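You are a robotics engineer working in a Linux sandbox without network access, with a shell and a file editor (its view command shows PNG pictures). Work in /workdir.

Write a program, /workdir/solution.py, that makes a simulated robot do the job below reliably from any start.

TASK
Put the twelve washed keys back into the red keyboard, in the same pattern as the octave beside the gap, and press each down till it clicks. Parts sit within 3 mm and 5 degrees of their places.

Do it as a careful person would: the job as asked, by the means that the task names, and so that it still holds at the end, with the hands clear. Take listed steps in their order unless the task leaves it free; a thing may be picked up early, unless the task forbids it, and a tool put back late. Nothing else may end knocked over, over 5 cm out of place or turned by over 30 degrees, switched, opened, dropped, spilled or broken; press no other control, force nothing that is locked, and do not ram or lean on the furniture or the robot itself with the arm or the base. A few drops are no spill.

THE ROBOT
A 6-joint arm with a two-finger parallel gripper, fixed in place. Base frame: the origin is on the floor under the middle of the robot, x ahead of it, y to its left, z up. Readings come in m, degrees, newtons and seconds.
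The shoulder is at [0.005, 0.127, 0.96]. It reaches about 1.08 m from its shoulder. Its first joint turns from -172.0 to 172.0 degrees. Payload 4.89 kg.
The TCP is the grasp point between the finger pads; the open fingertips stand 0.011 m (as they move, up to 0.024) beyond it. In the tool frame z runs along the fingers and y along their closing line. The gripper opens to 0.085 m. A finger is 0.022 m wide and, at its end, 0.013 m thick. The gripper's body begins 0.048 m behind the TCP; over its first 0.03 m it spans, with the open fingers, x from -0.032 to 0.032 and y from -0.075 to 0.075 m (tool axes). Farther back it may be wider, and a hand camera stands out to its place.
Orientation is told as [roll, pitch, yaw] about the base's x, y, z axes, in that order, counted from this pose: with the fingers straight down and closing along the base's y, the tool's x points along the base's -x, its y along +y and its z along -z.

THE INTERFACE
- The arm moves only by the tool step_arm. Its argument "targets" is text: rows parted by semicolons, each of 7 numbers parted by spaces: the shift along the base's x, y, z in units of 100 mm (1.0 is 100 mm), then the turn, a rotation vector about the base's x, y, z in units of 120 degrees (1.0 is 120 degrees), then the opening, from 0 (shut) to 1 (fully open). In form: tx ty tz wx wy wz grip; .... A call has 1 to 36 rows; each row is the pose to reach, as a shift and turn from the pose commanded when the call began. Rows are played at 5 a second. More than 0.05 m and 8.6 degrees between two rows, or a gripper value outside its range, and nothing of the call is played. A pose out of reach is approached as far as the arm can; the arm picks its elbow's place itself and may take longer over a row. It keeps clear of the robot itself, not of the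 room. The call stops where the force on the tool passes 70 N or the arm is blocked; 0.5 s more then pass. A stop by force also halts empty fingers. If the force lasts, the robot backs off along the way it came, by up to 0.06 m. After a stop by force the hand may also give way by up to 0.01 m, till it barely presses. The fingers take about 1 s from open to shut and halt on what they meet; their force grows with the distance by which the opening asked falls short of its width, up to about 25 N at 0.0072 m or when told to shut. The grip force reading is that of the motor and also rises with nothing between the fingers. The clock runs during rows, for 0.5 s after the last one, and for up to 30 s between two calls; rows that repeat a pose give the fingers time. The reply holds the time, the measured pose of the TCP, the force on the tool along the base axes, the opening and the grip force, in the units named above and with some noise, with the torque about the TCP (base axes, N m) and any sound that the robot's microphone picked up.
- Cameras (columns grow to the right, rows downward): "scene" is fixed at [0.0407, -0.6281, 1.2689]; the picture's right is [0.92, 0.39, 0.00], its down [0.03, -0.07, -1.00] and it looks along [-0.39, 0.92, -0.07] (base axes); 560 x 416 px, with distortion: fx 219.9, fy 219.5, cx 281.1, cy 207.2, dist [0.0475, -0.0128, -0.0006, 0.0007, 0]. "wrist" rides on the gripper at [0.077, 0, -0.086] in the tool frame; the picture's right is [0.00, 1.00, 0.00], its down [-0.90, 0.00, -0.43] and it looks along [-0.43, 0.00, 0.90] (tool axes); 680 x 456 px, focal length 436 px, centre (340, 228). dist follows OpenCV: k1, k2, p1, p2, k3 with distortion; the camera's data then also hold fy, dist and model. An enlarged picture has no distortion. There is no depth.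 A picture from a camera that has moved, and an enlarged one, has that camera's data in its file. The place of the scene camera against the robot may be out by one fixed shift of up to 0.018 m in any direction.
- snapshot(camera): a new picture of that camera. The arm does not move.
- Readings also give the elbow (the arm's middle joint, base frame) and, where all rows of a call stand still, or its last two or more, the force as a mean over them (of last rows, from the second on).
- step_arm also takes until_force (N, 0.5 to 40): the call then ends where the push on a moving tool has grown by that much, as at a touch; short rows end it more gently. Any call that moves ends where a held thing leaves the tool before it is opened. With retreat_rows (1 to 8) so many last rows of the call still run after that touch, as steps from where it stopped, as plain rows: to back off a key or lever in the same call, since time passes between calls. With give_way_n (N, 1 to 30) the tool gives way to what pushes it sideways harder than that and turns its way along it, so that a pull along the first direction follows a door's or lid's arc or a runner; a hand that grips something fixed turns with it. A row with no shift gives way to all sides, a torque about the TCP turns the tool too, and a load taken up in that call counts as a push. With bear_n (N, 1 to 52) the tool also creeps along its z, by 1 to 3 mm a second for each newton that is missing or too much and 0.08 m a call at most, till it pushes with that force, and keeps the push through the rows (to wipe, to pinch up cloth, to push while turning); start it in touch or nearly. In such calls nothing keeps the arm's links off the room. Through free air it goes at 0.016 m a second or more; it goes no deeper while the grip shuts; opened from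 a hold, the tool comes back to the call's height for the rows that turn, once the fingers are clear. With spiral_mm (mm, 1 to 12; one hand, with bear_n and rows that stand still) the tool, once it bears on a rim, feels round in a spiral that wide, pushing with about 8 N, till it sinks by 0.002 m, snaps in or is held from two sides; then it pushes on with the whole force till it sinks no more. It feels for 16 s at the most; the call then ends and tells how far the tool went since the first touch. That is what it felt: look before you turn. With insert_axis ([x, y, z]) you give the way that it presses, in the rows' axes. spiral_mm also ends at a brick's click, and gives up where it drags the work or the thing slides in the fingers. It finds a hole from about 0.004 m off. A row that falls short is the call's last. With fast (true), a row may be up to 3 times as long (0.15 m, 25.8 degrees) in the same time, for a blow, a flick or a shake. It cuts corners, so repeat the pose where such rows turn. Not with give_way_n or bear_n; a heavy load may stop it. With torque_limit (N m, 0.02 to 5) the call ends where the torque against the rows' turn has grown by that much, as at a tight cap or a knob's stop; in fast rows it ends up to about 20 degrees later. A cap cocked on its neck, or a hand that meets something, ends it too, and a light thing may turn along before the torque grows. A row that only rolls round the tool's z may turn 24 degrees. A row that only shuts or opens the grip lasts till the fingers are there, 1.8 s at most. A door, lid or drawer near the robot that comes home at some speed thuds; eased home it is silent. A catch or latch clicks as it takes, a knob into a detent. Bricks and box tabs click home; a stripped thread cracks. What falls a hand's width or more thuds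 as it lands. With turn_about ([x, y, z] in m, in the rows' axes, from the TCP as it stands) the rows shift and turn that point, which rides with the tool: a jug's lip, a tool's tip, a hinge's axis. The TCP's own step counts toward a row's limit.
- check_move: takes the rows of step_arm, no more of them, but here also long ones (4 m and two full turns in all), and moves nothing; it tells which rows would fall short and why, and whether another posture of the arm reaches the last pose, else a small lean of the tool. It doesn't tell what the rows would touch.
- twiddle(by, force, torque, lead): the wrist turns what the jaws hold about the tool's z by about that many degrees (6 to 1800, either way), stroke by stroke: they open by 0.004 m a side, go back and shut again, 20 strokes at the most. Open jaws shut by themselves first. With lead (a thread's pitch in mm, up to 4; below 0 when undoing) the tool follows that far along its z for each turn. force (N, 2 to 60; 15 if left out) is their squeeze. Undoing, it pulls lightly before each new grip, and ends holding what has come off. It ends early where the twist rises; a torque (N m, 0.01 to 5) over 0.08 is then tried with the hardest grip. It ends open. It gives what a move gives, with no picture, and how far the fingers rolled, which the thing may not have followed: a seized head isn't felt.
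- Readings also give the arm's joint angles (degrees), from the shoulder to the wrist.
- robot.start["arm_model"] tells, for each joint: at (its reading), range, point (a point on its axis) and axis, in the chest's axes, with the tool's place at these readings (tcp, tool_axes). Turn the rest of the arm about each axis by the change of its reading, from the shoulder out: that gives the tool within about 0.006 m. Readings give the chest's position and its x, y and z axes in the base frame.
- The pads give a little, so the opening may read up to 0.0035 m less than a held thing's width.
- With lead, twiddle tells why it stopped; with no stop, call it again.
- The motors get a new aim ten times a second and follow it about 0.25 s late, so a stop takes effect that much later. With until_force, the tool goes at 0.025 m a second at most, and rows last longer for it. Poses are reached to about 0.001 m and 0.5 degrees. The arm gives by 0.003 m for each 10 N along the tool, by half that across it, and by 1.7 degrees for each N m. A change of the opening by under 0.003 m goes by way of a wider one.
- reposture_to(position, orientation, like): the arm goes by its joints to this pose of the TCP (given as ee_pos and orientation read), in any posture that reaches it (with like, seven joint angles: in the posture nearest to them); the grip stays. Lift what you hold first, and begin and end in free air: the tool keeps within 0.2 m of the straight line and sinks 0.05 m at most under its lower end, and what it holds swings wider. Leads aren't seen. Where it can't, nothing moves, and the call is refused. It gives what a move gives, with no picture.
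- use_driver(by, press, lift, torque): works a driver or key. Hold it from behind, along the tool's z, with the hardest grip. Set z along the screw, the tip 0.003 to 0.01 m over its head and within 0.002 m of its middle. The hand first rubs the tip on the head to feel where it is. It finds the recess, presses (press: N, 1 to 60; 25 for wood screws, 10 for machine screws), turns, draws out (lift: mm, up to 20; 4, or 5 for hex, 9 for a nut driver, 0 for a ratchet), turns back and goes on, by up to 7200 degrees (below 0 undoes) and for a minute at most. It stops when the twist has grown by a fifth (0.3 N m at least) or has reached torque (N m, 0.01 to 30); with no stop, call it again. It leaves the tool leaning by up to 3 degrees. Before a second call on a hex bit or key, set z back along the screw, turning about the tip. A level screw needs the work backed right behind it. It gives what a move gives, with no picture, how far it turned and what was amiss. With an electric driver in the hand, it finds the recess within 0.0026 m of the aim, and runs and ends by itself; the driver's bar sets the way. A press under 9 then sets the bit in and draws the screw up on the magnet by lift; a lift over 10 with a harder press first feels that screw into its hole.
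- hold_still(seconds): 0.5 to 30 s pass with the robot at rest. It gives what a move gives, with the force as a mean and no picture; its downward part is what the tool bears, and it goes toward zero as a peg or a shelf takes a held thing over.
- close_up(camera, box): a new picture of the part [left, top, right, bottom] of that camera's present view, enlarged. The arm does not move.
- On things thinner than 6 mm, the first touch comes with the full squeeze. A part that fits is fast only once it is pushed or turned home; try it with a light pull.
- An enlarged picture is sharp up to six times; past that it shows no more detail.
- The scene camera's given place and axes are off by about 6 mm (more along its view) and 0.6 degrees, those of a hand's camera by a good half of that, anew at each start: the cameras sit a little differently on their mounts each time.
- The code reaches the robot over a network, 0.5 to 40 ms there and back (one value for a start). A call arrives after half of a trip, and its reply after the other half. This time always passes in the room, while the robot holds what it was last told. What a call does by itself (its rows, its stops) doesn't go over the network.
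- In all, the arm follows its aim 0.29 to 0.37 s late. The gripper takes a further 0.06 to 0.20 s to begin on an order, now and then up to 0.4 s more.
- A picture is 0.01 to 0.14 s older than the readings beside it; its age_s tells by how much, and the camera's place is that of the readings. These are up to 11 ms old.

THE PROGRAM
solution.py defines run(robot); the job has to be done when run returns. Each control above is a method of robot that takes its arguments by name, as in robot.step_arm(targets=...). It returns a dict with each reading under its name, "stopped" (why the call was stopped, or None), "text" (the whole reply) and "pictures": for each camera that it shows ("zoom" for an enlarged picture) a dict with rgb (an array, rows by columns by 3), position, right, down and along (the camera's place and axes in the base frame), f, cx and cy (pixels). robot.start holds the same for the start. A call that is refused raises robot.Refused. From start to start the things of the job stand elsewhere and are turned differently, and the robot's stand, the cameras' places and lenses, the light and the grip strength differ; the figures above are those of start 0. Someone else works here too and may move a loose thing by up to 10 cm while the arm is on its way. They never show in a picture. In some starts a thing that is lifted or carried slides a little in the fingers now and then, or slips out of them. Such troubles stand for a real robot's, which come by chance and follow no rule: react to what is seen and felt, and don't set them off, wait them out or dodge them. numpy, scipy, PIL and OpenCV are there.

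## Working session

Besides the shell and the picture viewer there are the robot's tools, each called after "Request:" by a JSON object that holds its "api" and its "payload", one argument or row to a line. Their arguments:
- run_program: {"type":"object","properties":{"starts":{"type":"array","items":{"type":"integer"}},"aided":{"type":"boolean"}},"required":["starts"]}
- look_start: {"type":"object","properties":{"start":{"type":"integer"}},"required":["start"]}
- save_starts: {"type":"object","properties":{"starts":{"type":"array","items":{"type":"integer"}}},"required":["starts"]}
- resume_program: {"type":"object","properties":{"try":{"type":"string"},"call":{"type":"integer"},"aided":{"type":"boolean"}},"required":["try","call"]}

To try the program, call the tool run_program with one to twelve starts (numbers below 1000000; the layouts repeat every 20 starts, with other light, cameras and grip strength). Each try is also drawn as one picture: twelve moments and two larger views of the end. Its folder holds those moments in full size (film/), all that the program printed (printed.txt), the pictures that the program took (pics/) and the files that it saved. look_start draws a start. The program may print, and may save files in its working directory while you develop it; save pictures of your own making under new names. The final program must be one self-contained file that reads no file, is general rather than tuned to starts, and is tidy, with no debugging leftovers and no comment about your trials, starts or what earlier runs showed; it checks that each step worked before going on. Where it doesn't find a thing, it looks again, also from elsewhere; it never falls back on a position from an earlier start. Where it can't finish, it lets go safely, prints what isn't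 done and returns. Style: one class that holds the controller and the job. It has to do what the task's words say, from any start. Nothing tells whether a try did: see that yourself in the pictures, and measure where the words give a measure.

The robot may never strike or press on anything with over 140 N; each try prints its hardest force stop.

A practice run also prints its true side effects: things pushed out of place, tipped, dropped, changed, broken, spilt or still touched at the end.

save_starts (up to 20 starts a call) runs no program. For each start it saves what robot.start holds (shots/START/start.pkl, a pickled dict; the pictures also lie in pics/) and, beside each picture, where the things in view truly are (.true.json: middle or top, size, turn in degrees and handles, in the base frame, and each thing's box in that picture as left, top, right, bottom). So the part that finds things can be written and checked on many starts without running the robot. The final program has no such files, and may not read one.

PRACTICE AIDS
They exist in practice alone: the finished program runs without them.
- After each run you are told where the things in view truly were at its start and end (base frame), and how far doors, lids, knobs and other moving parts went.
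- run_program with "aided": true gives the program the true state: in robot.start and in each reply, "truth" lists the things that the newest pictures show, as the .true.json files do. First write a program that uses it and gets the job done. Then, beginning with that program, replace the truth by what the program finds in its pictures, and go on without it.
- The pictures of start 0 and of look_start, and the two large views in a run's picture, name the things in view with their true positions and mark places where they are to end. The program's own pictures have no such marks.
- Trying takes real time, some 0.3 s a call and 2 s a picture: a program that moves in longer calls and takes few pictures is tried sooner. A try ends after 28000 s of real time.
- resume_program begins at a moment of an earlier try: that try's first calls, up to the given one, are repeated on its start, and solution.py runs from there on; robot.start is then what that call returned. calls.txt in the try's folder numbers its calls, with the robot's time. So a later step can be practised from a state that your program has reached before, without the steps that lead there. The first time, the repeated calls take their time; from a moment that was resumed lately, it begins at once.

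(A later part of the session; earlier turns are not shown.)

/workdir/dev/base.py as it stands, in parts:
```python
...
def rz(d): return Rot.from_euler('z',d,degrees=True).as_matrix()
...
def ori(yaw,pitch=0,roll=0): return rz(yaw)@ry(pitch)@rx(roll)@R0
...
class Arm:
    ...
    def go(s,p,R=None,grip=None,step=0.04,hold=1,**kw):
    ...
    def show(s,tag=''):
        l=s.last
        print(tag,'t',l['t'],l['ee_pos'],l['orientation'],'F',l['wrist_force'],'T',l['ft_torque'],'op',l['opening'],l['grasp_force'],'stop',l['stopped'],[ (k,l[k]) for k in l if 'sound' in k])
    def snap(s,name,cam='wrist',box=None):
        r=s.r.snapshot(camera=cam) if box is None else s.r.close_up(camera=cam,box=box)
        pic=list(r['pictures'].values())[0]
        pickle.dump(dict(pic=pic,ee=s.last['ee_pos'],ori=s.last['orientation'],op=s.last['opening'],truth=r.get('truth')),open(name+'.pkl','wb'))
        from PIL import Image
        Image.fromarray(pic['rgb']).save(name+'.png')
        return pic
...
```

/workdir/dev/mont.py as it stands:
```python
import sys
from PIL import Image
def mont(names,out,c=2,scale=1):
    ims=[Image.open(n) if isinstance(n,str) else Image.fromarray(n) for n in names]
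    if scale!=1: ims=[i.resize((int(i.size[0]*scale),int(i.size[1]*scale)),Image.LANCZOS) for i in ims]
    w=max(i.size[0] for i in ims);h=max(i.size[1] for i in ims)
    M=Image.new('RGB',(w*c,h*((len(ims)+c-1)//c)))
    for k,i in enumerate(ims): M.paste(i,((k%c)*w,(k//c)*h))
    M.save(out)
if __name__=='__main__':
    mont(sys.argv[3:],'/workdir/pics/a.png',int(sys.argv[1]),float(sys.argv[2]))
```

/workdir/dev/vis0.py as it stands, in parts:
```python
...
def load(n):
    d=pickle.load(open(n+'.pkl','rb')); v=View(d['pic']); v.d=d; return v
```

```bash
cd /workdir; cat dev/base.py; cat dev/t5.py; cat solution.py | head -150
```

```text
import numpy as np, pickle, time
from scipy.spatial.transform import Rotation as Rot
R0=np.diag([-1.,1,-1])
def rz(d): return Rot.from_euler('z',d,degrees=True).as_matrix()
def ry(d): return Rot.from_euler('y',d,degrees=True).as_matrix()
def rx(d): return Rot.from_euler('x',d,degrees=True).as_matrix()
def ori(yaw,pitch=0,roll=0): return rz(yaw)@ry(pitch)@rx(roll)@R0
CAM=np.array([0.077,0,-0.086]); TILT=np.degrees(np.arctan2(.43,.90))
class Arm:
    def __init__(s,robot):
        s.r=robot; s.last=robot.start; s.grip=min(1,robot.start['opening']/0.085); s.n=0
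    @property
    def p(s): return np.array(s.last['ee_pos'])
    @property
    def R(s): return Rot.from_euler('xyz',s.last['orientation'],degrees=True).as_matrix()@R0
    def go(s,p,R=None,grip=None,step=0.04,hold=1,**kw):
        if R is None: R=s.R
        if grip is not None: s.grip=grip
        d=np.array(p)-s.p; w=Rot.from_matrix(R@s.R.T).as_rotvec(degrees=True)
        n=int(max(1,np.ceil(np.linalg.norm(d)/step),np.ceil(np.linalg.norm(w)/8)))
        assert n+hold<=36,n
        rows=[list(d*10*min(k,n)/n)+list(w/120*min(k,n)/n)+[s.grip] for k in range(1,n+1+hold)]
        s.last=s.r.step_arm(targets=';'.join(' '.join('%.5f'%v for v in r) for r in rows),**kw)
        return s.last
    def show(s,tag=''):
        l=s.last
        print(tag,'t',l['t'],l['ee_pos'],l['orientation'],'F',l['wrist_force'],'T',l['ft_torque'],'op',l['opening'],l['grasp_force'],'stop',l['stopped'],[ (k,l[k]) for k in l if 'sound' in k])
    def snap(s,name,cam='wrist',box=None):
        r=s.r.snapshot(camera=cam) if box is None else s.r.close_up(camera=cam,box=box)
        pic=list(r['pictures'].values())[0]
        pickle.dump(dict(pic=pic,ee=s.last['ee_pos'],ori=s.last['orientation'],op=s.last['opening'],truth=r.get('truth')),open(name+'.pkl','wb'))
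        from PIL import Image
        Image.fromarray(pic['rgb']).save(name+'.png')
        return pic
    def look(s,target,yaw,dist,down=90):
        # camera looks at target, from yaw, elevation 'down'
        R=ori(yaw,pitch=down-(90-TILT))
        al=R@np.array([-np.sin(np.radians(TILT)),0,np.cos(np.radians(TILT))])
        return s.go(np.array(target)-al*dist-R@CAM,R)
def truth(robot,name):
    return [t for t in robot.start['truth'] if t['name']==name]
def settle(a,p,R,tol=.0002,n=4,tag=''):
    for i in range(n):
        a.go(p,R)
        e=np.array(p)-a.p; w=Rot.from_matrix(R@a.R.T).as_rotvec(degrees=True)
        if tag: print(tag,i,np.round(e*1000,1),np.round(w,2))
        if abs(e).max()<=tol and abs(w).max()<.11: break
def tr(a,name):
    for t in a.last['truth']:
        if t['name']==name: print('   truth',t['name'],t['centre'],t['yaw'],t['tilt'],t['foot_top_z'])
B=rz(-45); KY=-45+np.degrees(np.arctan2(77.751-75.901,305.42))
KK=rz(KY); KO=np.array([0.029,0.831,0])+B@np.array([184.98,-75.90,756])/1000-KK[:,0]*.1645
def traydot(n): return np.array([0.029,0.831,0])+B@np.array([294.02+44*'GCBEAFD'.index(n),-118.7,744])/1000
TAIL=dict(C=(-11.1,2.1),D=(-6.7,6.7),E=(-2.1,11.1),F=(-11.1,.9),G=(-7.6,4.4),A=(-4.4,7.6),B=(-.9,11.1))
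def aim(a,p,R,K,tol=(.0003,.0005),n=8):
    rng=np.random.default_rng(0)
    a.go(p,R)
    for i in range(n):
        e=(a.p-p)@K
        if abs(e[0])<=tol[0] and abs(e[1])<=tol[1]: break
        a.go(p+[0,0,rng.uniform(-.001,.001)],R)
    return i
import sys,pickle,json,time; sys.path.insert(0,'/workdir/dev')
from p1 import *
from mont import mont
np.set_printoptions(precision=1,suppress=True,linewidth=170)
def sview(d):
    pic=d['pictures']['wrist']; tool=pose(np.array(d['ee_pos'])*1000,turn('xyz',*d['orientation'])@TOOL_DOWN)
    A=Rotation.from_matrix(np.array([pic['right'],pic['down'],pic['along']]).T).as_matrix()
    return make_view(pic,tool,np.linalg.inv(tool)@pose(pic['position']*1000,A),d['opening']*1000)
def draw(im,v,m,w,col=(255,0,255)):
    c=np.round(project(v,apply(w,m.corners))*16).astype(np.int32)
    cv2.polylines(im,[c[m.faces[0]]],True,col,1,cv2.LINE_AA,4)
if __name__=='__main__':
  ims=[]
  for s in range(20):
    d=pickle.load(open(f'/workdir/shots/{s}/start.pkl','rb')); v=sview(d); t0=time.time()
    ds=[x for x in find_dots(v,744) if 6.5<x.radius<11]
    im=v.rgb.astype(np.uint8).copy(); im[v.free==0]//=2; im[...,1][v.free==0]+=60
    out=[]
    for x in sorted(ds,key=lambda x:x.hue):
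        n=NOTES[np.argmin(abs(wrap(x.hue-np.array(DOT_HUES))))]
        w,q=fit_key([v],WHITE[n],white_from_dot(v,x,n),[3,3,3,.3,.3,3]); draw(im,v,WHITE[n],w)
        out.append(f"{n}:{x.hue:.0f}/{x.saturation:.2f} q{q:.2f} z{w[2,3]:.0f} a{heading(w[:,0]):.0f}")
    bl=[]
    for b in dark_bars(v,755):
        r=[fit_key([v],BLACK,b@pose(axes=turn('z',a)),[5,5,1,.3,.3,5]) for a in (0,180)]
        w,q=max(r,key=lambda r:r[1]); draw(im,v,BLACK,w,(255,255,0)); bl.append(f"{r[0][1]:.2f}/{r[1][1]:.2f} a{heading(w[:,0]):.0f}")
    if out or bl: print(s,' '.join(out),'| B',bl,'%.1fs'%(time.time()-t0))
    if s in (3,5,6,7): ims.append(im)
  mont(ims,'/workdir/pics/a.png',2)
import numpy as np, pickle, time
from scipy.spatial.transform import Rotation as Rot
R0=np.diag([-1.,1,-1])
def rz(d): return Rot.from_euler('z',d,degrees=True).as_matrix()
def ry(d): return Rot.from_euler('y',d,degrees=True).as_matrix()
def rx(d): return Rot.from_euler('x',d,degrees=True).as_matrix()
def ori(yaw,pitch=0,roll=0): return rz(yaw)@ry(pitch)@rx(roll)@R0
CAM=np.array([0.077,0,-0.086]); TILT=np.degrees(np.arctan2(.43,.90))
class Arm:
    def __init__(s,robot):
        s.r=robot; s.last=robot.start; s.grip=min(1,robot.start['opening']/0.085); s.n=0
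    @property
    def p(s): return np.array(s.last['ee_pos'])
    @property
    def R(s): return Rot.from_euler('xyz',s.last['orientation'],degrees=True).as_matrix()@R0
    def go(s,p,R=None,grip=None,step=0.04,hold=1,**kw):
        if R is None: R=s.R
        if grip is not None: s.grip=grip
        d=np.array(p)-s.p; w=Rot.from_matrix(R@s.R.T).as_rotvec(degrees=True)
        n=int(max(1,np.ceil(np.linalg.norm(d)/step),np.ceil(np.linalg.norm(w)/8)))
        assert n+hold<=36,n
        rows=[list(d*10*min(k,n)/n)+list(w/120*min(k,n)/n)+[s.grip] for k in range(1,n+1+hold)]
        s.last=s.r.step_arm(targets=';'.join(' '.join('%.5f'%v for v in r) for r in rows),**kw)
        return s.last
    def show(s,tag=''):
        l=s.last
        print(tag,'t',l['t'],l['ee_pos'],l['orientation'],'F',l['wrist_force'],'T',l['ft_torque'],'op',l['opening'],l['grasp_force'],'stop',l['stopped'],[ (k,l[k]) for k in l if 'sound' in k])
    def snap(s,name,cam='wrist',box=None):
        r=s.r.snapshot(camera=cam) if box is None else s.r.close_up(camera=cam,box=box)
        pic=list(r['pictures'].values())[0]
        pickle.dump(dict(pic=pic,ee=s.last['ee_pos'],ori=s.last['orientation'],op=s.last['opening'],truth=r.get('truth')),open(name+'.pkl','wb'))
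        from PIL import Image
        Image.fromarray(pic['rgb']).save(name+'.png')
        return pic
    def look(s,target,yaw,dist,down=90):
        # camera looks at target, from yaw, elevation 'down'
        R=ori(yaw,pitch=down-(90-TILT))
        al=R@np.array([-np.sin(np.radians(TILT)),0,np.cos(np.radians(TILT))])
        return s.go(np.array(target)-al*dist-R@CAM,R)
def truth(robot,name):
    return [t for t in robot.start['truth'] if t['name']==name]
def settle(a,p,R,tol=.0002,n=4,tag=''):
    for i in range(n):
        a.go(p,R)
        e=np.array(p)-a.p; w=Rot.from_matrix(R@a.R.T).as_rotvec(degrees=True)
        if tag: print(tag,i,np.round(e*1000,1),np.round(w,2))
        if abs(e).max()<=tol and abs(w).max()<.11: break
def tr(a,name):
    for t in a.last['truth']:
        if t['name']==name: print('   truth',t['name'],t['centre'],t['yaw'],t['tilt'],t['foot_top_z'])
B=rz(-45); KY=-45+np.degrees(np.arctan2(77.751-75.901,305.42))
KK=rz(KY); KO=np.array([0.029,0.831,0])+B@np.array([184.98,-75.90,756])/1000-KK[:,0]*.1645
def traydot(n): return np.array([0.029,0.831,0])+B@np.array([294.02+44*'GCBEAFD'.index(n),-118.7,744])/1000
TAIL=dict(C=(-11.1,2.1),D=(-6.7,6.7),E=(-2.1,11.1),F=(-11.1,.9),G=(-7.6,4.4),A=(-4.4,7.6),B=(-.9,11.1))
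def aim(a,p,R,K,tol=(.0003,.0005),n=8):
    rng=np.random.default_rng(0)
    a.go(p,R)
    for i in range(n):
        e=(a.p-p)@K
        if abs(e[0])<=tol[0] and abs(e[1])<=tol[1]: break
        a.go(p+[0,0,rng.uniform(-.001,.001)],R)
    return i
def run(robot):
    a=Arm(robot)
    def rep(tag,name=None,q=None):
        l=a.last; s=''
        if name:
            ts=[t for t in l['truth'] if t['name']==name]; t=min(ts,key=lambda t:np.linalg.norm(t['centre']-a.p)); s=(t['centre'],t['yaw'],t['tilt'],t['foot_top_z'])
        print(tag,np.round((a.p-q)@KK*1000,1) if q is not None else '',l['orientation'],l.get('mean force',l['wrist_force']),l['opening'],(l['stopped'] or '')[:17],l.get('heard',''),s)
    R=ori(KY+90)
    a.go(KO+[0,0,.1],R,grip=.0228/.085)
    for u in (-.002,-.004,-.006):
        q=KO+KK@[u,.07,0]+[0,0,.0242+.016]
        a.go(q,R); a.go(q,R)
        a.go(q-[0,0,.02],R,step=.001,until_force=3); rep('u %g'%u,q=KO+[0,0,.0242])
    a.go(a.p+[0,0,.06])
    names=dict(zip('CDEFGAB',['red','orange','yellow','green','blue','purple','pink']))
    jobs=[]
    for i,n in enumerate('CDEFGAB'):
        c=np.mean(TAIL[n])/1000
        jobs.append((n,names[n]+' dot key',traydot(n)+B@[c,.045,0],KO+KK@[.0235*i+c,.045,0],.007))
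    for i,u in enumerate((9.4,37.6,78.9,105.75,132.6)):
        jobs.append((f'b{i}','black key',traydot('G')+B@[.022+.055*i,.05+.118,.011],KO+KK@[u/1000,.0748,.011],.012))
    for n,name,g,q,depth in jobs:
        g=g+[0,0,.0242-depth]; q=q+[0,0,.0242-depth]
        R=ori(45)
        a.go(g+[0,0,.06],R,grip=.022/.085)
        aim(a,g+[0,0,.02],R,B); a.snap(n+'pre')
        a.go(g,R,step=.005,until_force=5)
        a.go(a.p,grip=0,hold=3); rep(n+' shut',q=g); off=(a.p-g)@B; off[0]=0
        a.go(g+[0,0,.06],R); R=ori(KY+90); q=q+KK@off
        a.go(q+[0,0,.048],R)
        k=aim(a,q+[0,0,.034],R,KK); a.snap(n+'over'); rep('  over %d'%k,name,q)
        a.go(q+[0,0,.008],R,step=.002,until_force=4); rep('  down',name,q)
        a.go(a.p,grip=(a.last['opening']+.004)/.085,hold=3); rep('  open',name,q)
        a.go(q+[0,0,.03],R); a.go(a.p,grip=0,hold=0); a.snap(n+'up')
        a.go(q+[0,0,depth-.004],R,step=.002,until_force=8); rep('  press',name,q+[0,0,depth])
        a.go(q+[0,0,.06],R)
    a.go(a.p+[0,0,.1]); a.snap('end')
```

```bash
cd /workdir; ls runs/009_start7; cat dev/mont.py; python3 dev/mont.py 3 0.8 runs/009_start7/Cpre.png runs/009_start7/Cover.png runs/009_start7/Eover.png runs/009_start7/b0pre.png runs/009_start7/b1over.png runs/009_start7/end.png; python3 - <<'E'
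import pickle
d=pickle.load(open('/workdir/shots/4/start.pkl','rb'))
for k,v in d.items():
    if k!='pictures': print(k,':',str(v)[:900])
print({k:v for k,v in d['pictures']['scene'].items() if k!='rgb'})
print({k:v for k,v in d['pictures']['wrist'].items() if k!='rgb'})
E
```

```text
Aover.pkl
Aover.png
Apre.pkl
Apre.png
Aup.pkl
Aup.png
Bover.pkl
Bover.png
Bpre.pkl
Bpre.png
Bup.pkl
Bup.png
Cover.pkl
Cover.png
Cpre.pkl
Cpre.png
Cup.pkl
Cup.png
Dover.pkl
Dover.png
Dpre.pkl
Dpre.png
Dup.pkl
Dup.png
Eover.pkl
Eover.png
Epre.pkl
Epre.png
Eup.pkl
Eup.png
Fover.pkl
Fover.png
Fpre.pkl
Fpre.png
Fup.pkl
Fup.png
Gover.pkl
Gover.png
Gpre.pkl
Gpre.png
Gup.pkl
Gup.png
b0over.pkl
b0over.png
b0pre.pkl
b0pre.png
b0up.pkl
b0up.png
b1over.pkl
b1over.png
b1pre.pkl
b1pre.png
b1up.pkl
b1up.png
b2over.pkl
b2over.png
b2pre.pkl
b2pre.png
b2up.pkl
b2up.png
b3over.pkl
b3over.png
b3pre.pkl
b3pre.png
b3up.pkl
b3up.png
b4over.pkl
b4over.png
b4pre.pkl
b4pre.png
b4up.pkl
b4up.png
calls.txt
end.pkl
end.png
film
film.png
pics
printed.txt
solution.py
import sys
from PIL import Image
def mont(names,out,c=2,scale=1):
    ims=[Image.open(n) if isinstance(n,str) else Image.fromarray(n) for n in names]
    if scale!=1: ims=[i.resize((int(i.size[0]*scale),int(i.size[1]*scale)),Image.LANCZOS) for i in ims]
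    w=max(i.size[0] for i in ims);h=max(i.size[1] for i in ims)
    M=Image.new('RGB',(w*c,h*((len(ims)+c-1)//c)))
    for k,i in enumerate(ims): M.paste(i,((k%c)*w,(k//c)*h))
    M.save(out)
if __name__=='__main__':
    mont(sys.argv[3:],'/workdir/pics/a.png',int(sys.argv[1]),float(sys.argv[2]))
stopped : None
text : t: 0.0
ee_pos: [-0.1314, 0.4546, 1.0834]
orientation: [0.1, 0.0, 0.0]
wrist_force: [-0.1, -0.4, 0.1]
ft_torque: [0.01, 0.01, 0.01]
opening: 0.0854
grasp_force: 0.0
joint angles: [97.1, -1.8, 0.0, 100.5, 98.8, 90.0, 97.1]
elbow: [0.0559, -0.0151, 1.3857]
chest position: [-0.0, 0.0001, 0.9601]
chest axes: [[1.0, 0.0, 0.0], [0.0, 1.0, 0.0], [0.0, 0.0, 1.0]]
t : 0.0
ee_pos : [-0.1314, 0.4546, 1.0834]
orientation : [0.1, 0.0, 0.0]
wrist_force : [-0.1, -0.4, 0.1]
ft_torque : [0.01, 0.01, 0.01]
opening : 0.0854
grasp_force : 0.0
joint angles : [97.1, -1.8, 0.0, 100.5, 98.8, 90.0, 97.1]
elbow : [0.0559, -0.0151, 1.3857]
chest position : [-0.0, 0.0001, 0.9601]
chest axes : [[1.0, 0.0, 0.0], [0.0, 1.0, 0.0], [0.0, 0.0, 1.0]]
arm_model : {'at': [97.06, -1.78, 0.0, 100.51, 98.81, 89.96, 97.09], 'range': [[-170.0, 170.0], [-95.0, 112.0], [0.0, 0.0], [2.0, 164.0], [-66.0, 273.0], [-170.0, 170.0], [-175.0, 175.0]], 'point': [[0.06, 0.0, 0.0], [-0.077, -0.017, 0.0], [-0.077, -0.017, 0.0], [0.0547, -0.014, 0.4248], [0.007, 0.3705, 0.3653], [-0.119, 0.3549, 0.3653], [-0.1314, 0.4543, 0.2655]], 'axis': [[0.0, 0.0, 1.0], [-0.9924, -0.1229, 0.0], [0.0, 0.0, 0.0], [-0.9924, -0.1229, 0.0], [0.9924, 0.1229, 0.0], [0.1229, -0.9924, -0.0014], [-0.0008, 0.0014, -1.0]], 'slides': [False, False, False, False, False, False, False], 'tcp': [-0.1315, 0.4545, 0.1234], 'tool_axes': [[-1.0, 0.0005, 0.0008], [0.0005, 1.0, 0.0014], [-0.0008, 0.0014, -1.0]]}
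{'position': array([0.2174, 0.6433, 1.4079]), 'right': array([-0.9338,  0.3577,  0.    ]), 'down': array([ 0.341 ,  0.8901, -0.3023]), 'along': array([-0.1082, -0.2823, -0.9532]), 'f': 215.2, 'cx': 281.1, 'cy': 207.2, 'fy': 214.8, 'dist': array([ 0.0475, -0.0128, -0.0006,  0.0007,  0.    ]), 'model': 'radial', 'age_s': 0.107}
{'position': array([-0.2087,  0.4546,  1.1694]), 'right': array([-5.0e-04,  1.0e+00,  3.3e-03]), 'down': array([ 9.039e-01, -9.000e-04,  4.277e-01]), 'along': array([ 0.4277,  0.0031, -0.9039]), 'f': 436.5, 'cx': 340.0, 'cy': 228.0, 'age_s': 0.108}
```

View /workdir/pics/a.png

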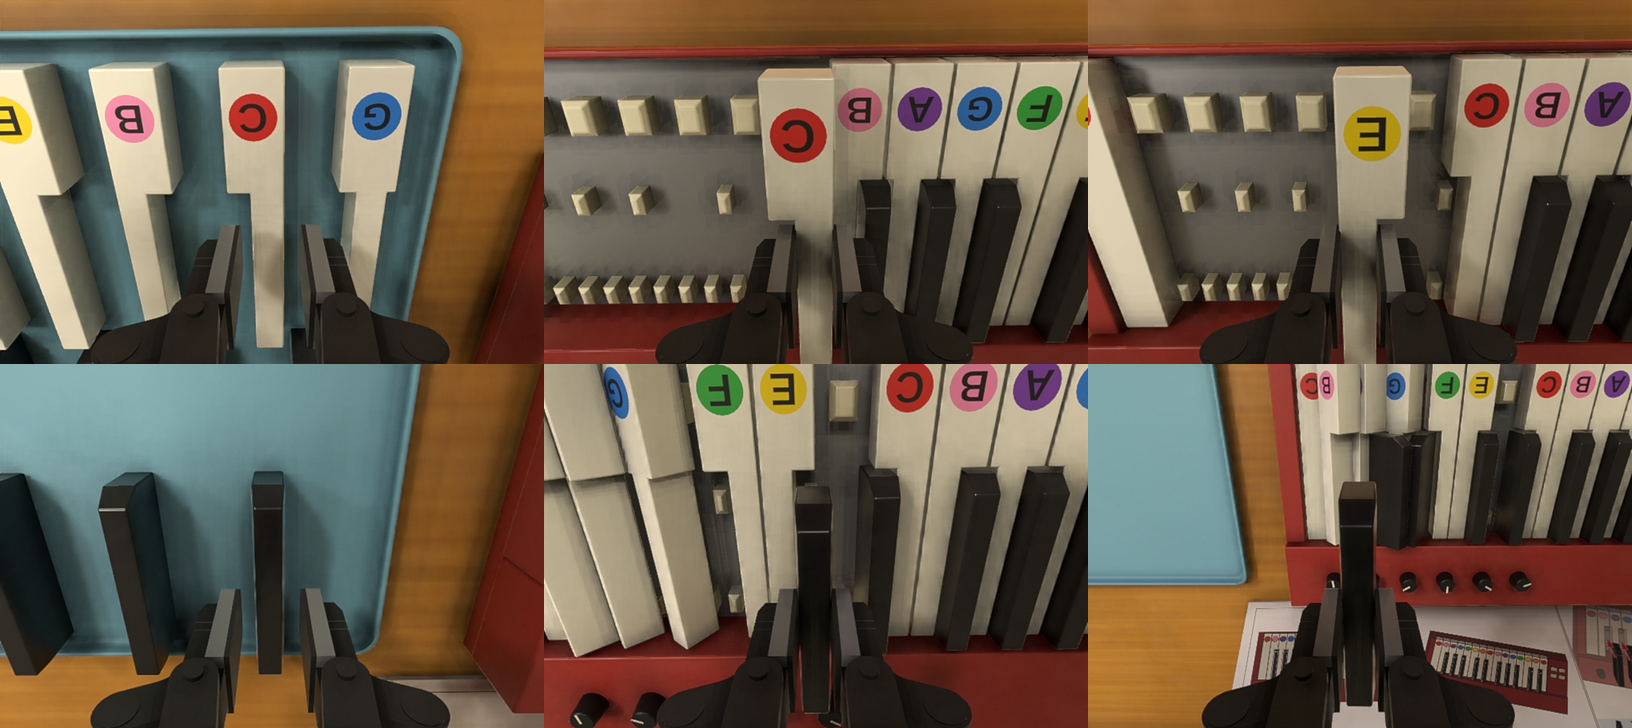

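```bash
cd /workdir; ls shots/0 shots/0/pics; python3 - <<'E'
import json,pickle,glob,numpy as np
for s in range(20):
    T={}
    for f in glob.glob(f'/workdir/shots/{s}/pics/*.true.json'):
        j=json.load(open(f))
        items=j if isinstance(j,list) else j.get('things',j)
        for t in items:
            if 'key'==t['name'][-3:]: continue
            T[t['name']+str(np.round(t.get('centre',t.get('top')),1))]=t
    d=pickle.load(open(f'/workdir/shots/{s}/start.pkl','rb'))
    print(s,d['ee_pos'],d['orientation'],d['joint angles'][0],np.round(d['pictures']['scene']['position'],2))
    for k,t in T.items(): print('    ',t['name'],t.get('centre'),t.get('size'),t.get('yaw'),t.get('tilt'),t.get('foot_top_z'))
E
```

```text
shots/0:
pics
start.pkl

shots/0/pics:
000_scene.json
000_scene.png
000_scene.true.json
000_wrist.json
000_wrist.png
000_wrist.true.json
0 [0.3564, 0.2747, 0.9809] [0.0, 0.1, 0.0] 23.5 [ 0.04 -0.63  1.27]
     practice keyboard [0.155, 0.88, 0.75] [0.43, 0.2, 0.06] -54.0 0 [0.72, 0.78]
     valve guard [0.605, 0.23, 0.747] [0.336, 0.054, 0.014] 45.0 0 [0.74, 0.754]
     tall power valve [0.648, 0.139, 0.796] [0.032, 0.032, 0.099] -70.0 0 [0.747, 0.846]
     short preamp valve [0.687, 0.178, 0.785] [0.03, 0.03, 0.077] -65.0 0 [0.747, 0.824]
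1 [0.5301, 0.1815, 1.0446] [0.0, 0.0, 0.0] 5.7 [ 0.4  -0.48  1.26]
     practice keyboard [0.064, 0.804, 0.75] [0.43, 0.2, 0.06] -40.0 0 [0.72, 0.78]
     bulbous rectifier valve [0.656, 0.147, 0.802] [0.042, 0.042, 0.111] -15.0 0 [0.747, 0.858]
     tall power valve [0.577, 0.068, 0.796] [0.032, 0.032, 0.099] -70.0 0 [0.747, 0.846]
     short preamp valve [0.617, 0.107, 0.785] [0.03, 0.03, 0.077] -65.0 0 [0.747, 0.824]
2 [0.4604, 0.2379, 1.0601] [0.0, 0.0, 0.0] 14.0 [ 0.22 -0.63  1.27]
     practice keyboard [-0.006, 0.85, 0.75] [0.43, 0.2, 0.06] -49.0 0 [0.72, 0.78]
     bulbous rectifier valve [0.55, 0.182, 0.802] [0.042, 0.042, 0.111] -15.0 0 [0.747, 0.858]
     tall power valve [0.59, 0.222, 0.796] [0.032, 0.032, 0.099] -35.0 0 [0.747, 0.846]
     short preamp valve [0.511, 0.143, 0.785] [0.03, 0.03, 0.077] -65.0 0 [0.747, 0.824]
3 [0.3303, 0.5286, 0.9739] [0.0, 0.0, 0.0] 49.9 [ 0.4  -0.48  1.26]
     practice keyboard [0.053, 0.761, 0.75] [0.43, 0.2, 0.06] -44.0 0 [0.72, 0.78]
     drying tray [0.35, 0.477, 0.726] [0.33, 0.25, 0.012] -45.0 0 [0.72, 0.732]
     keyboard leaflet [0.224, 0.933, 0.853] [0.42, 0.193, 0.265] -42.0 0 [0.72, 0.985]
4 [-0.1314, 0.4546, 1.0834] [0.1, 0.0, 0.0] 97.1 [0.22 0.64 1.41]
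     practice keyboard [-0.025, 0.928, 0.75] [0.43, 0.2, 0.06] 131.0 0 [0.72, 0.78]
5 [0.0066, 0.4497, 1.0701] [0.0, 0.0, 0.0] 79.5 [ 0.21 -0.48  1.26]
     practice keyboard [0.065, 0.843, 0.75] [0.43, 0.2, 0.06] -43.0 0 [0.72, 0.78]
6 [0.6071, -0.0365, 1.0418] [0.0, 0.0, 0.0] -18.0 [0.24 0.49 1.26]
     practice keyboard [0.625, 0.693, 0.75] [0.43, 0.2, 0.06] -86.0 0 [0.72, 0.78]
     bulbous rectifier valve [0.568, -0.26, 0.802] [0.042, 0.042, 0.111] -60.0 0 [0.747, 0.858]
     tall power valve [0.624, -0.26, 0.796] [0.032, 0.032, 0.099] -80.0 0 [0.747, 0.846]
     valve guard [0.49, -0.165, 0.747] [0.336, 0.054, 0.014] 0.0 0 [0.74, 0.754]
7 [0.178, 0.5853, 0.997] [0.0, 0.0, 0.0] 65.6 [ 0.22 -0.48  1.26]
     practice keyboard [0.029, 0.831, 0.75] [0.43, 0.2, 0.06] -45.0 0 [0.72, 0.78]
     drying tray [0.315, 0.513, 0.726] [0.33, 0.25, 0.012] -45.0 0 [0.72, 0.732]
     keyboard leaflet [0.223, 0.947, 0.853] [0.42, 0.193, 0.265] -44.0 0 [0.72, 0.985]
8 [0.019, 0.5475, 1.0565] [0.0, 0.0, 0.0] 80.1 [ 0.39 -0.63  1.42]
     practice keyboard [0.037, 0.837, 0.75] [0.43, 0.2, 0.06] -55.0 0 [0.72, 0.78]
9 [0.3393, 0.3387, 1.0044] [0.0, 0.0, 0.0] 32.7 [0.4  0.65 1.41]
     practice keyboard [0.139, 0.792, 0.75] [0.43, 0.2, 0.06] -48.0 0 [0.72, 0.78]
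     drying tray [0.456, 0.513, 0.726] [0.33, 0.25, 0.012] -45.0 0 [0.72, 0.732]
     valve guard [0.605, 0.159, 0.747] [0.336, 0.054, 0.014] 45.0 0 [0.74, 0.754]
10 [0.2137, 0.4107, 1.0641] [0.0, 0.0, 0.0] 51.7 [0.39 0.65 1.41]
     practice keyboard [0.041, 0.767, 0.75] [0.43, 0.2, 0.06] -44.0 0 [0.72, 0.78]
     drying tray [0.35, 0.477, 0.726] [0.33, 0.25, 0.012] -45.0 0 [0.72, 0.732]
11 [-0.0443, 0.5822, 1.016] [0.0, 0.0, 0.0] 87.1 [ 0.23 -0.63  1.42]
     practice keyboard [0.016, 0.713, 0.75] [0.43, 0.2, 0.06] -43.0 0 [0.72, 0.78]
12 [-0.2183, 0.5038, 1.0118] [0.0, 0.0, 0.0] 105.5 [0.39 0.51 1.41]
     practice keyboard [0.012, 0.785, 0.75] [0.43, 0.2, 0.06] -50.0 0 [0.72, 0.78]
13 [0.0905, 0.4333, 1.0376] [0.0, 0.0, 0.0] 68.0 [ 0.39 -0.48  1.43]
     practice keyboard [0.025, 0.928, 0.75] [0.43, 0.2, 0.06] -42.0 0 [0.72, 0.78]
     drying tray [0.35, 0.619, 0.726] [0.33, 0.25, 0.012] -45.0 0 [0.72, 0.732]
14 [0.201, 0.5048, 0.9911] [0.0, 0.0, 0.0] 59.6 [0.39 0.5  1.25]
     practice keyboard [0.103, 0.821, 0.75] [0.43, 0.2, 0.06] -47.0 0 [0.72, 0.78]
     drying tray [0.421, 0.548, 0.726] [0.33, 0.25, 0.012] -45.0 0 [0.72, 0.732]
15 [0.0893, 0.4747, 0.9914] [0.0, 0.0, 0.0] 70.1 [0.39 0.64 1.25]
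     practice keyboard [0.039, 0.747, 0.75] [0.43, 0.2, 0.06] -51.0 0 [0.72, 0.78]
     drying tray [0.35, 0.477, 0.726] [0.33, 0.25, 0.012] -45.0 0 [0.72, 0.732]
16 [0.5263, 0.193, 1.0238] [0.0, 0.0, 0.0] 7.1 [ 0.22 -0.48  1.25]
     practice keyboard [0.123, 0.84, 0.75] [0.43, 0.2, 0.06] -37.0 0 [0.72, 0.78]
     tall power valve [0.612, 0.103, 0.796] [0.032, 0.032, 0.099] -70.0 0 [0.747, 0.846]
     short preamp valve [0.652, 0.143, 0.785] [0.03, 0.03, 0.077] -65.0 0 [0.747, 0.824]
     short preamp valve [0.573, 0.064, 0.785] [0.03, 0.03, 0.077] -30.0 0 [0.747, 0.824]
17 [0.3122, 0.4667, 1.0512] [0.0, 0.0, 0.0] 47.0 [ 0.4  -0.63  1.42]
     practice keyboard [-0.007, 0.847, 0.75] [0.43, 0.2, 0.06] -51.0 0 [0.72, 0.78]
     drying tray [0.278, 0.551, 0.726] [0.33, 0.25, 0.012] -45.0 0 [0.72, 0.732]
     valve guard [0.428, 0.194, 0.747] [0.336, 0.054, 0.014] 45.0 0 [0.74, 0.754]
     bulbous rectifier valve [0.55, 0.182, 0.802] [0.042, 0.042, 0.111] -15.0 0 [0.747, 0.858]
18 [0.5473, 0.1214, 1.0171] [0.0, 0.0, 0.1] -1.5 [ 0.23 -0.63  1.42]
     practice keyboard [0.614, 0.666, 0.75] [0.43, 0.2, 0.06] -85.0 0 [0.72, 0.78]
     drying tray [0.635, 0.24, 0.726] [0.33, 0.25, 0.012] -90.0 0 [0.72, 0.732]
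     valve guard [0.49, -0.115, 0.747] [0.336, 0.054, 0.014] 0.0 0 [0.74, 0.754]
     bulbous rectifier valve [0.568, -0.21, 0.802] [0.042, 0.042, 0.111] -60.0 0 [0.747, 0.858]
19 [0.4157, 0.2545, 1.0062] [0.0, 0.0, 0.0] 17.8 [0.39 0.64 1.41]
     practice keyboard [0.007, 0.847, 0.75] [0.43, 0.2, 0.06] -43.0 0 [0.72, 0.78]
     tall power valve [0.506, 0.139, 0.796] [0.032, 0.032, 0.099] -70.0 0 [0.747, 0.846]
     valve guard [0.463, 0.23, 0.747] [0.336, 0.054, 0.014] 45.0 0 [0.74, 0.754]
     short preamp valve [0.546, 0.178, 0.785] [0.03, 0.03, 0.077] -65.0 0 [0.747, 0.824]
```

Request:
{"api": "look_start", "payload": {
  "start": 4
}}

```text
t: 0.0
ee_pos: [-0.1314, 0.4546, 1.0834]
orientation: [0.1, 0.0, 0.0]
wrist_force: [-0.1, -0.4, 0.1]
ft_torque: [0.01, 0.01, 0.01]
opening: 0.0854
grasp_force: 0.0
joint angles: [97.1, -1.8, 0.0, 100.5, 98.8, 90.0, 97.1]
elbow: [0.0559, -0.0151, 1.3857]
chest position: [-0.0, 0.0001, 0.9601]
chest axes: [[1.0, 0.0, 0.0], [0.0, 1.0, 0.0], [0.0, 0.0, 1.0]]
pictures: runs/010_start4/pics/000_scene.png, runs/010_start4/pics/000_wrist.png
```

```bash
cd /workdir; python3 dev/mont.py 5 0.68 $(for s in $(seq 0 19); do echo shots/$s/pics/000_scene.png; done); cat shots/4/pics/000_scene.true.json | head -c 2500; cat shots/4/pics/000_wrist.true.json | head -c 1500
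```

```text
{"time_s": 0.0, "things": [{"name": "practice keyboard", "centre": [-0.025, 0.928, 0.75], "size": [0.43, 0.2, 0.06], "yaw": 131.0, "tilt": 0, "foot_top_z": [0.72, 0.78], "box": [316, 271, 513, 421]}, {"name": "red dot key", "centre": [0.185, 0.648, 0.734], "size": [0.022, 0.135, 0.02], "yaw": -45.0, "tilt": 0, "foot_top_z": [0.724, 0.744], "box": [284, 249, 307, 296]}, {"name": "orange dot key", "centre": [0.34, 0.493, 0.734], "size": [0.022, 0.135, 0.02], "yaw": -45.0, "tilt": 0, "foot_top_z": [0.724, 0.744], "box": [215, 220, 242, 263]}, {"name": "yellow dot key", "centre": [0.247, 0.586, 0.734], "size": [0.022, 0.135, 0.02], "yaw": -45.0, "tilt": 0, "foot_top_z": [0.724, 0.744], "box": [254, 237, 280, 281]}, {"name": "green dot key", "centre": [0.309, 0.524, 0.734], "size": [0.022, 0.135, 0.02], "yaw": -45.0, "tilt": 0, "foot_top_z": [0.724, 0.744], "box": [230, 226, 255, 270]}, {"name": "blue dot key", "centre": [0.153, 0.68, 0.734], "size": [0.022, 0.135, 0.02], "yaw": -45.0, "tilt": 0, "foot_top_z": [0.724, 0.744], "box": [297, 255, 320, 303]}, {"name": "purple dot key", "centre": [0.278, 0.555, 0.734], "size": [0.022, 0.135, 0.02], "yaw": -45.0, "tilt": 0, "foot_top_z": [0.724, 0.744], "box": [241, 232, 268, 275]}, {"name": "pink dot key", "centre": [0.216, 0.617, 0.734], "size": [0.022, 0.135, 0.02], "yaw": -45.0, "tilt": 0, "foot_top_z": [0.724, 0.744], "box": [268, 243, 293, 288]}, {"name": "black key", "centre": [0.252, 0.747, 0.739], "size": [0.013, 0.085, 0.031], "yaw": -45.0, "tilt": 0, "foot_top_z": [0.724, 0.755], "box": [276, 299, 293, 334]}, {"name": "black key", "centre": [0.291, 0.709, 0.739], "size": [0.013, 0.085, 0.031], "yaw": -45.0, "tilt": 0, "foot_top_z": [0.724, 0.755], "box": [258, 291, 276, 324]}, {"name": "black key", "centre":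 [0.33, 0.67, 0.739], "size": [0.013, 0.085, 0.031], "yaw": -45.0, "tilt": 0, "foot_top_z": [0.724, 0.755], "box": [240, 282, 258, 315]}, {"name": "black key", "centre": [0.369, 0.631, 0.739], "size": [0.013, 0.085, 0.031], "yaw": -45.0, "tilt": 0, "foot_top_z": [0.724, 0.755], "box": [222, 274, 242, 306]}, {"name": "black key", "centre": [0.408, 0.592, 0.739], "size": [0.013, 0.085, 0.031], "yaw": -45.0, "tilt": 0, "foot_top_z": [0.724, 0.755], "box": [205, 267, 226, 297]}]}{"time_s": 0.0, "things": [{"name": "practice keyboard", "centre": [-0.025, 0.928, 0.75], "size": [0.43, 0.2, 0.06], "yaw": 131.0, "tilt": 0, "foot_top_z": [0.72, 0.78], "box": [554, 181, 680, 381]}, {"name": "red dot key", "centre": [0.185, 0.648, 0.734], "size": [0.022, 0.135, 0.02], "yaw": -45.0, "tilt": 0, "foot_top_z": [0.724, 0.744], "box": [451, 322, 503, 376]}, {"name": "orange dot key", "centre": [0.34, 0.493, 0.734], "size": [0.022, 0.135, 0.02], "yaw": -45.0, "tilt": 0, "foot_top_z": [0.724, 0.744], "box": [328, 412, 395, 456]}, {"name": "yellow dot key", "centre": [0.247, 0.586, 0.734], "size": [0.022, 0.135, 0.02], "yaw": -45.0, "tilt": 0, "foot_top_z": [0.724, 0.744], "box": [398, 360, 472, 432]}, {"name": "green dot key", "centre": [0.309, 0.524, 0.734], "size": [0.022, 0.135, 0.02], "yaw": -45.0, "tilt": 0, "foot_top_z": [0.724, 0.744], "box": [350, 395, 427, 456]}, {"name": "blue dot key", "centre": [0.153, 0.68, 0.734], "size": [0.022, 0.135, 0.02], "yaw": -45.0, "tilt": 0, "foot_top_z": [0.724, 0.744], "box": [479, 301, 513, 343]}, {"name": "purple dot key", "centre": [0.278, 0.555, 0.734], "size": [0.022, 0.135, 0.02], "yaw": -45.0, "tilt": 0, "foot_top_z": [0.724, 0.744], "box": [374, 378, 448, 446]}, {"name": "pink dot key", "centre": [0.216, 0.617, 0.734], "size": [0.022, 0.135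, 0.02], "yaw": -45.0, "tilt": 0, "foot_top_z": [0.724, 0.744], "box": [424, 342, 498, 416]}, {"name": "black key", "centre": [0.252, 0.747, 0.739], "size": [0.013, 0.085, 0.031],
```

View /workdir/pics/a.png

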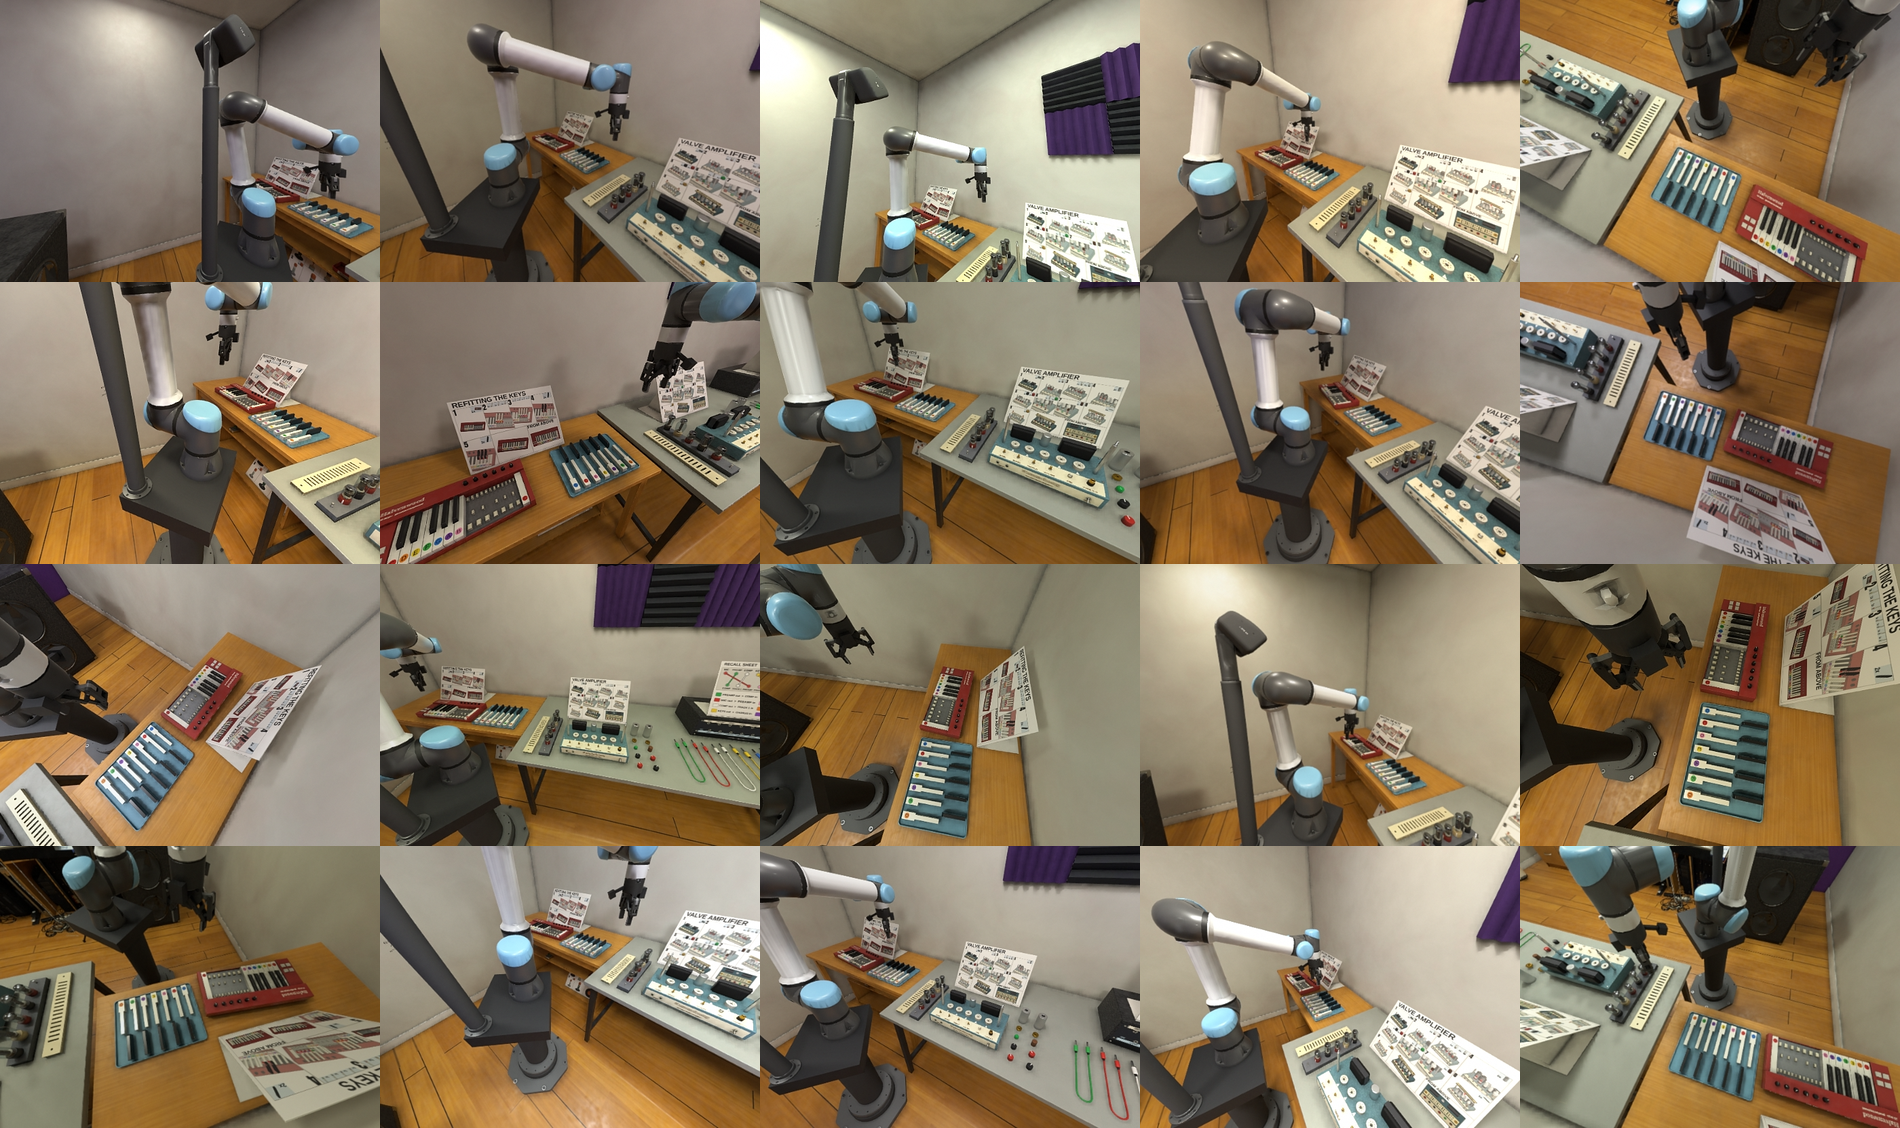

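```bash
cd /workdir; cp solution.py dev/exp009.py; cat dev/base.py > solution.py; cat >> solution.py <<'E'
def run(robot):
    a=Arm(robot)
    for t in ("0 2 -2 0 0 0 1","0 2 -2 0 0 0 1; 0 6 -3 0 0 0 1","0 0 0 0 0 -1 1"):
        r=robot.check_move(targets=t); print({k:v for k,v in r.items()})
    K=rz(131); C=np.array([-0.025,0.928,0.75])
    # press on the free rear panel and drag
    q=C+K@[-.16,.075,0]; q[2]=.7665+.0242
    R=ori(41)
    a.go(q+[0,0,.1],R,grip=0); a.snap('a'); a.show('over')
    # push on the end face
    q=C+K@[-.215-.035,.06,0]; q[2]=.745+.0242
    a.go(q+[0,0,.1],ori(41)); a.snap('b'); a.go(q,until_force=5,step=.005); a.show('down')
    for i in range(5):
        a.go(a.p+K@[.008,0,0],step=.002,hold=2); print(a.last['ee_pos'],a.last.get('mean force'),a.last['stopped'])
        if np.linalg.norm(a.last['wrist_force'])>40: break
    a.go(a.p-K@[.02,0,0]); a.go(a.p+[0,0,.1]); a.snap('c')
E
```

```text
(no output)
```

Request:
{"api": "run_program", "payload": {
  "starts": [4],
  "aided": true
}}

```text
start 4: the program ran to its end; ended at 24 s after 16 calls; force stops 0; side effects: none; picture: runs/011_start4/film.png
truly, at the start (base frame, m): practice keyboard middle [-0.025, 0.928, 0.75], turned 131.0 degrees; red dot key middle [0.185, 0.648, 0.734], turned -45.0 degrees; orange dot key middle [0.34, 0.493, 0.734], turned -45.0 degrees; yellow dot key middle [0.247, 0.586, 0.734], turned -45.0 degrees; green dot key middle [0.309, 0.524, 0.734], turned -45.0 degrees; blue dot key middle [0.153, 0.68, 0.734], turned -45.0 degrees; purple dot key middle [0.278, 0.555, 0.734], turned -45.0 degrees; pink dot key middle [0.216, 0.617, 0.734], turned -45.0 degrees; black key middle [0.252, 0.747, 0.739], turned -45.0 degrees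; black key middle [0.291, 0.709, 0.739], turned -45.0 degrees; black key middle [0.33, 0.67, 0.739], turned -45.0 degrees; black key middle [0.369, 0.631, 0.739], turned -45.0 degrees; black key middle [0.408, 0.592, 0.739], turned -45.0 degrees
truly, at the end (base frame, m): practice keyboard middle [-0.035, 0.941, 0.75], turned 131.0 degrees; red dot key middle [0.185, 0.648, 0.734], turned -45.0 degrees; orange dot key middle [0.34, 0.493, 0.734], turned -45.0 degrees; yellow dot key middle [0.247, 0.586, 0.734], turned -45.0 degrees; green dot key middle [0.309, 0.524, 0.734], turned -45.0 degrees; blue dot key middle [0.153, 0.68, 0.734], turned -45.0 degrees; purple dot key middle [0.278, 0.555, 0.734], turned -45.0 degrees; pink dot key middle [0.216, 0.617, 0.734], turned -45.0 degrees; black key middle [0.252, 0.747, 0.739], turned -45.0 degrees; black key middle [0.291, 0.709, 0.739], turned -45.0 degrees; black key middle [0.33, 0.67, 0.739], turned -45.0 degrees; black key middle [0.369, 0.631, 0.739], turned -45.0 degrees; black key middle [0.408, 0.592, 0.739], turned -45.0 degrees; drying tray middle [0.279, 0.619, 0.726], turned -45.0 degrees; keyboard leaflet middle [0.183, 1.061, 0.853], turned -45.0 degrees
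 its end (1 is at the shoulder); short by 0.001 m and 41.0 degrees; another posture of the arm reaches the last pose)', 'truth': [{'name': 'practice keyboard', 'centre': [-0.025, 0.928, 0.75], 'size': [0.43, 0.2, 0.06], 'yaw': 131.0, 'tilt': 0, 'foot_top_z': [0.72, 0.78]}, {'name': 'red dot key', 'centre': [0.185, 0.648, 0.734], 'size': [0.022, 0.135, 0.02], 'yaw': -45.0, 'tilt': 0, 'foot_top_z': [0.724, 0.744]}, {'name': 'orange dot key', 'centre': [0.34, 0.493, 0.734], 'size': [0.022, 0.135, 0.02], 'yaw': -45.0, 'tilt': 0, 'foot_top_z': [0.724, 0.744]}, {'name': 'yellow dot key', 'centre': [0.247, 0.586, 0.734], 'size': [0.022, 0.135, 0.02], 'yaw': -45.0, 'tilt': 0, 'foot_top_z': [0.724, 0.744]}, {'name': 'green dot key', 'centre': [0.309, 0.524, 0.734], 'size': [0.022, 0.135, 0.02], 'yaw': -45.0, 'tilt': 0, 'foot_top_z': [0.724, 0.744]}, {'name': 'blue dot key', 'centre': [0.153, 0.68, 0.734], 'size': [0.022, 0.135, 0.02], 'yaw': -45.0, 'tilt': 0, 'foot_top_z': [0.724, 0.744]}, {'name': 'purple dot key', 'centre': [0.278, 0.555, 0.734], 'size': [0.022, 0.135, 0.02], 'yaw': -45.0, 'tilt': 0, 'foot_top_z': [0.724, 0.744]}, {'name': 'pink dot key', 'centre': [0.216, 0.617, 0.734], 'size': [0.022, 0.135, 0.02], 'yaw': -45.0, 'tilt': 0, 'foot_top_z': [0.724, 0.744]}, {'name': 'black key', 'centre': [0.252, 0.747, 0.739], 'size': [0.013, 0.085, 0.031], 'yaw': -45.0, 'tilt': 0, 'foot_top_z': [0.724, 0.755]}, {'name': 'black key', 'centre': [0.291, 0.709, 0.739], 'size': [0.013, 0.085, 0.031], 'yaw': -45.0, 'tilt': 0, 'foot_top_z': [0.724, 0.755]}, {'name': 'black key', 'centre': [0.33, 0.67, 0.739], 'size': [0.013, 0.085, 0.031], 'yaw': -45.0, 'tilt': 0, 'foot_top_z': [0.724, 0.755]}, {'name': 'black key', 'centre': [0.369, 0.631, 0.739], 'size': [0.013, 0.085, 0.031], 'yaw':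 -45.0, 'tilt': 0, 'foot_top_z': [0.724, 0.755]}, {'name': 'black key', 'centre': [0.408, 0.592, 0.739], 'size': [0.013, 0.085, 0.031], 'yaw': -45.0, 'tilt': 0, 'foot_top_z': [0.724, 0.755]}], 'pictures': {}}
over t 3.1 [0.0231, 0.7586, 0.8901] [-0.1, 0.1, 40.9] F [-0.4, -0.3, 0.6] T [0.02, 0.03, 0.0] op 0.0 26.8 stop None []
down t 10.3 [0.0919, 0.7006, 0.7694] [0.0, 0.0, 40.9] F [-0.3, -0.1, 0.1] T [-0.03, -0.01, 0.01] op 0.0 27.1 stop None []
[0.0868, 0.7068, 0.7692] [0.17, 0.13, -0.26] None
[0.0822, 0.7124, 0.7691] [-0.05, 0.15, 0.19] None
[0.0793, 0.7165, 0.7696] [5.31, -9.21, 1.59] None
[0.0747, 0.7227, 0.77] [7.08, -9.43, 2.73] None
[0.0698, 0.7288, 0.7699] [6.43, -9.48, 1.83] None
```

```bash
cd /workdir; head -3 runs/011_start4/printed.txt | sed "s/'truth'.*//"; python3 dev/mont.py 3 0.8 runs/011_start4/a.png runs/011_start4/b.png runs/011_start4/c.png
```

```text
{'stopped': None, 'text': 'every row is in reach', 'every row is in reach': '', 
{'stopped': None, 'text': 'would fall short: row 2 (row 2: joint 3 at its end (1 is at the shoulder); short by 0.157 m and 0.0 degrees; no clear posture reaches the last pose from here)', 'would fall short': 'row 2 (row 2: joint 3 at its end (1 is at the shoulder); short by 0.157 m and 0.0 degrees; no clear posture reaches the last pose from here)', 
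{'stopped': None, 'text': 'would fall short: row 1 (row 1: joint 6 at its end (1 is at the shoulder); short by 0.001 m and 41.0 degrees; another posture of the arm reaches the last pose)', 'would fall short': 'row 1 (row 1: joint 6 at its end (1 is at the shoulder); short by 0.001 m and 41.0 degrees; another posture of the arm reaches the last pose)', 
```

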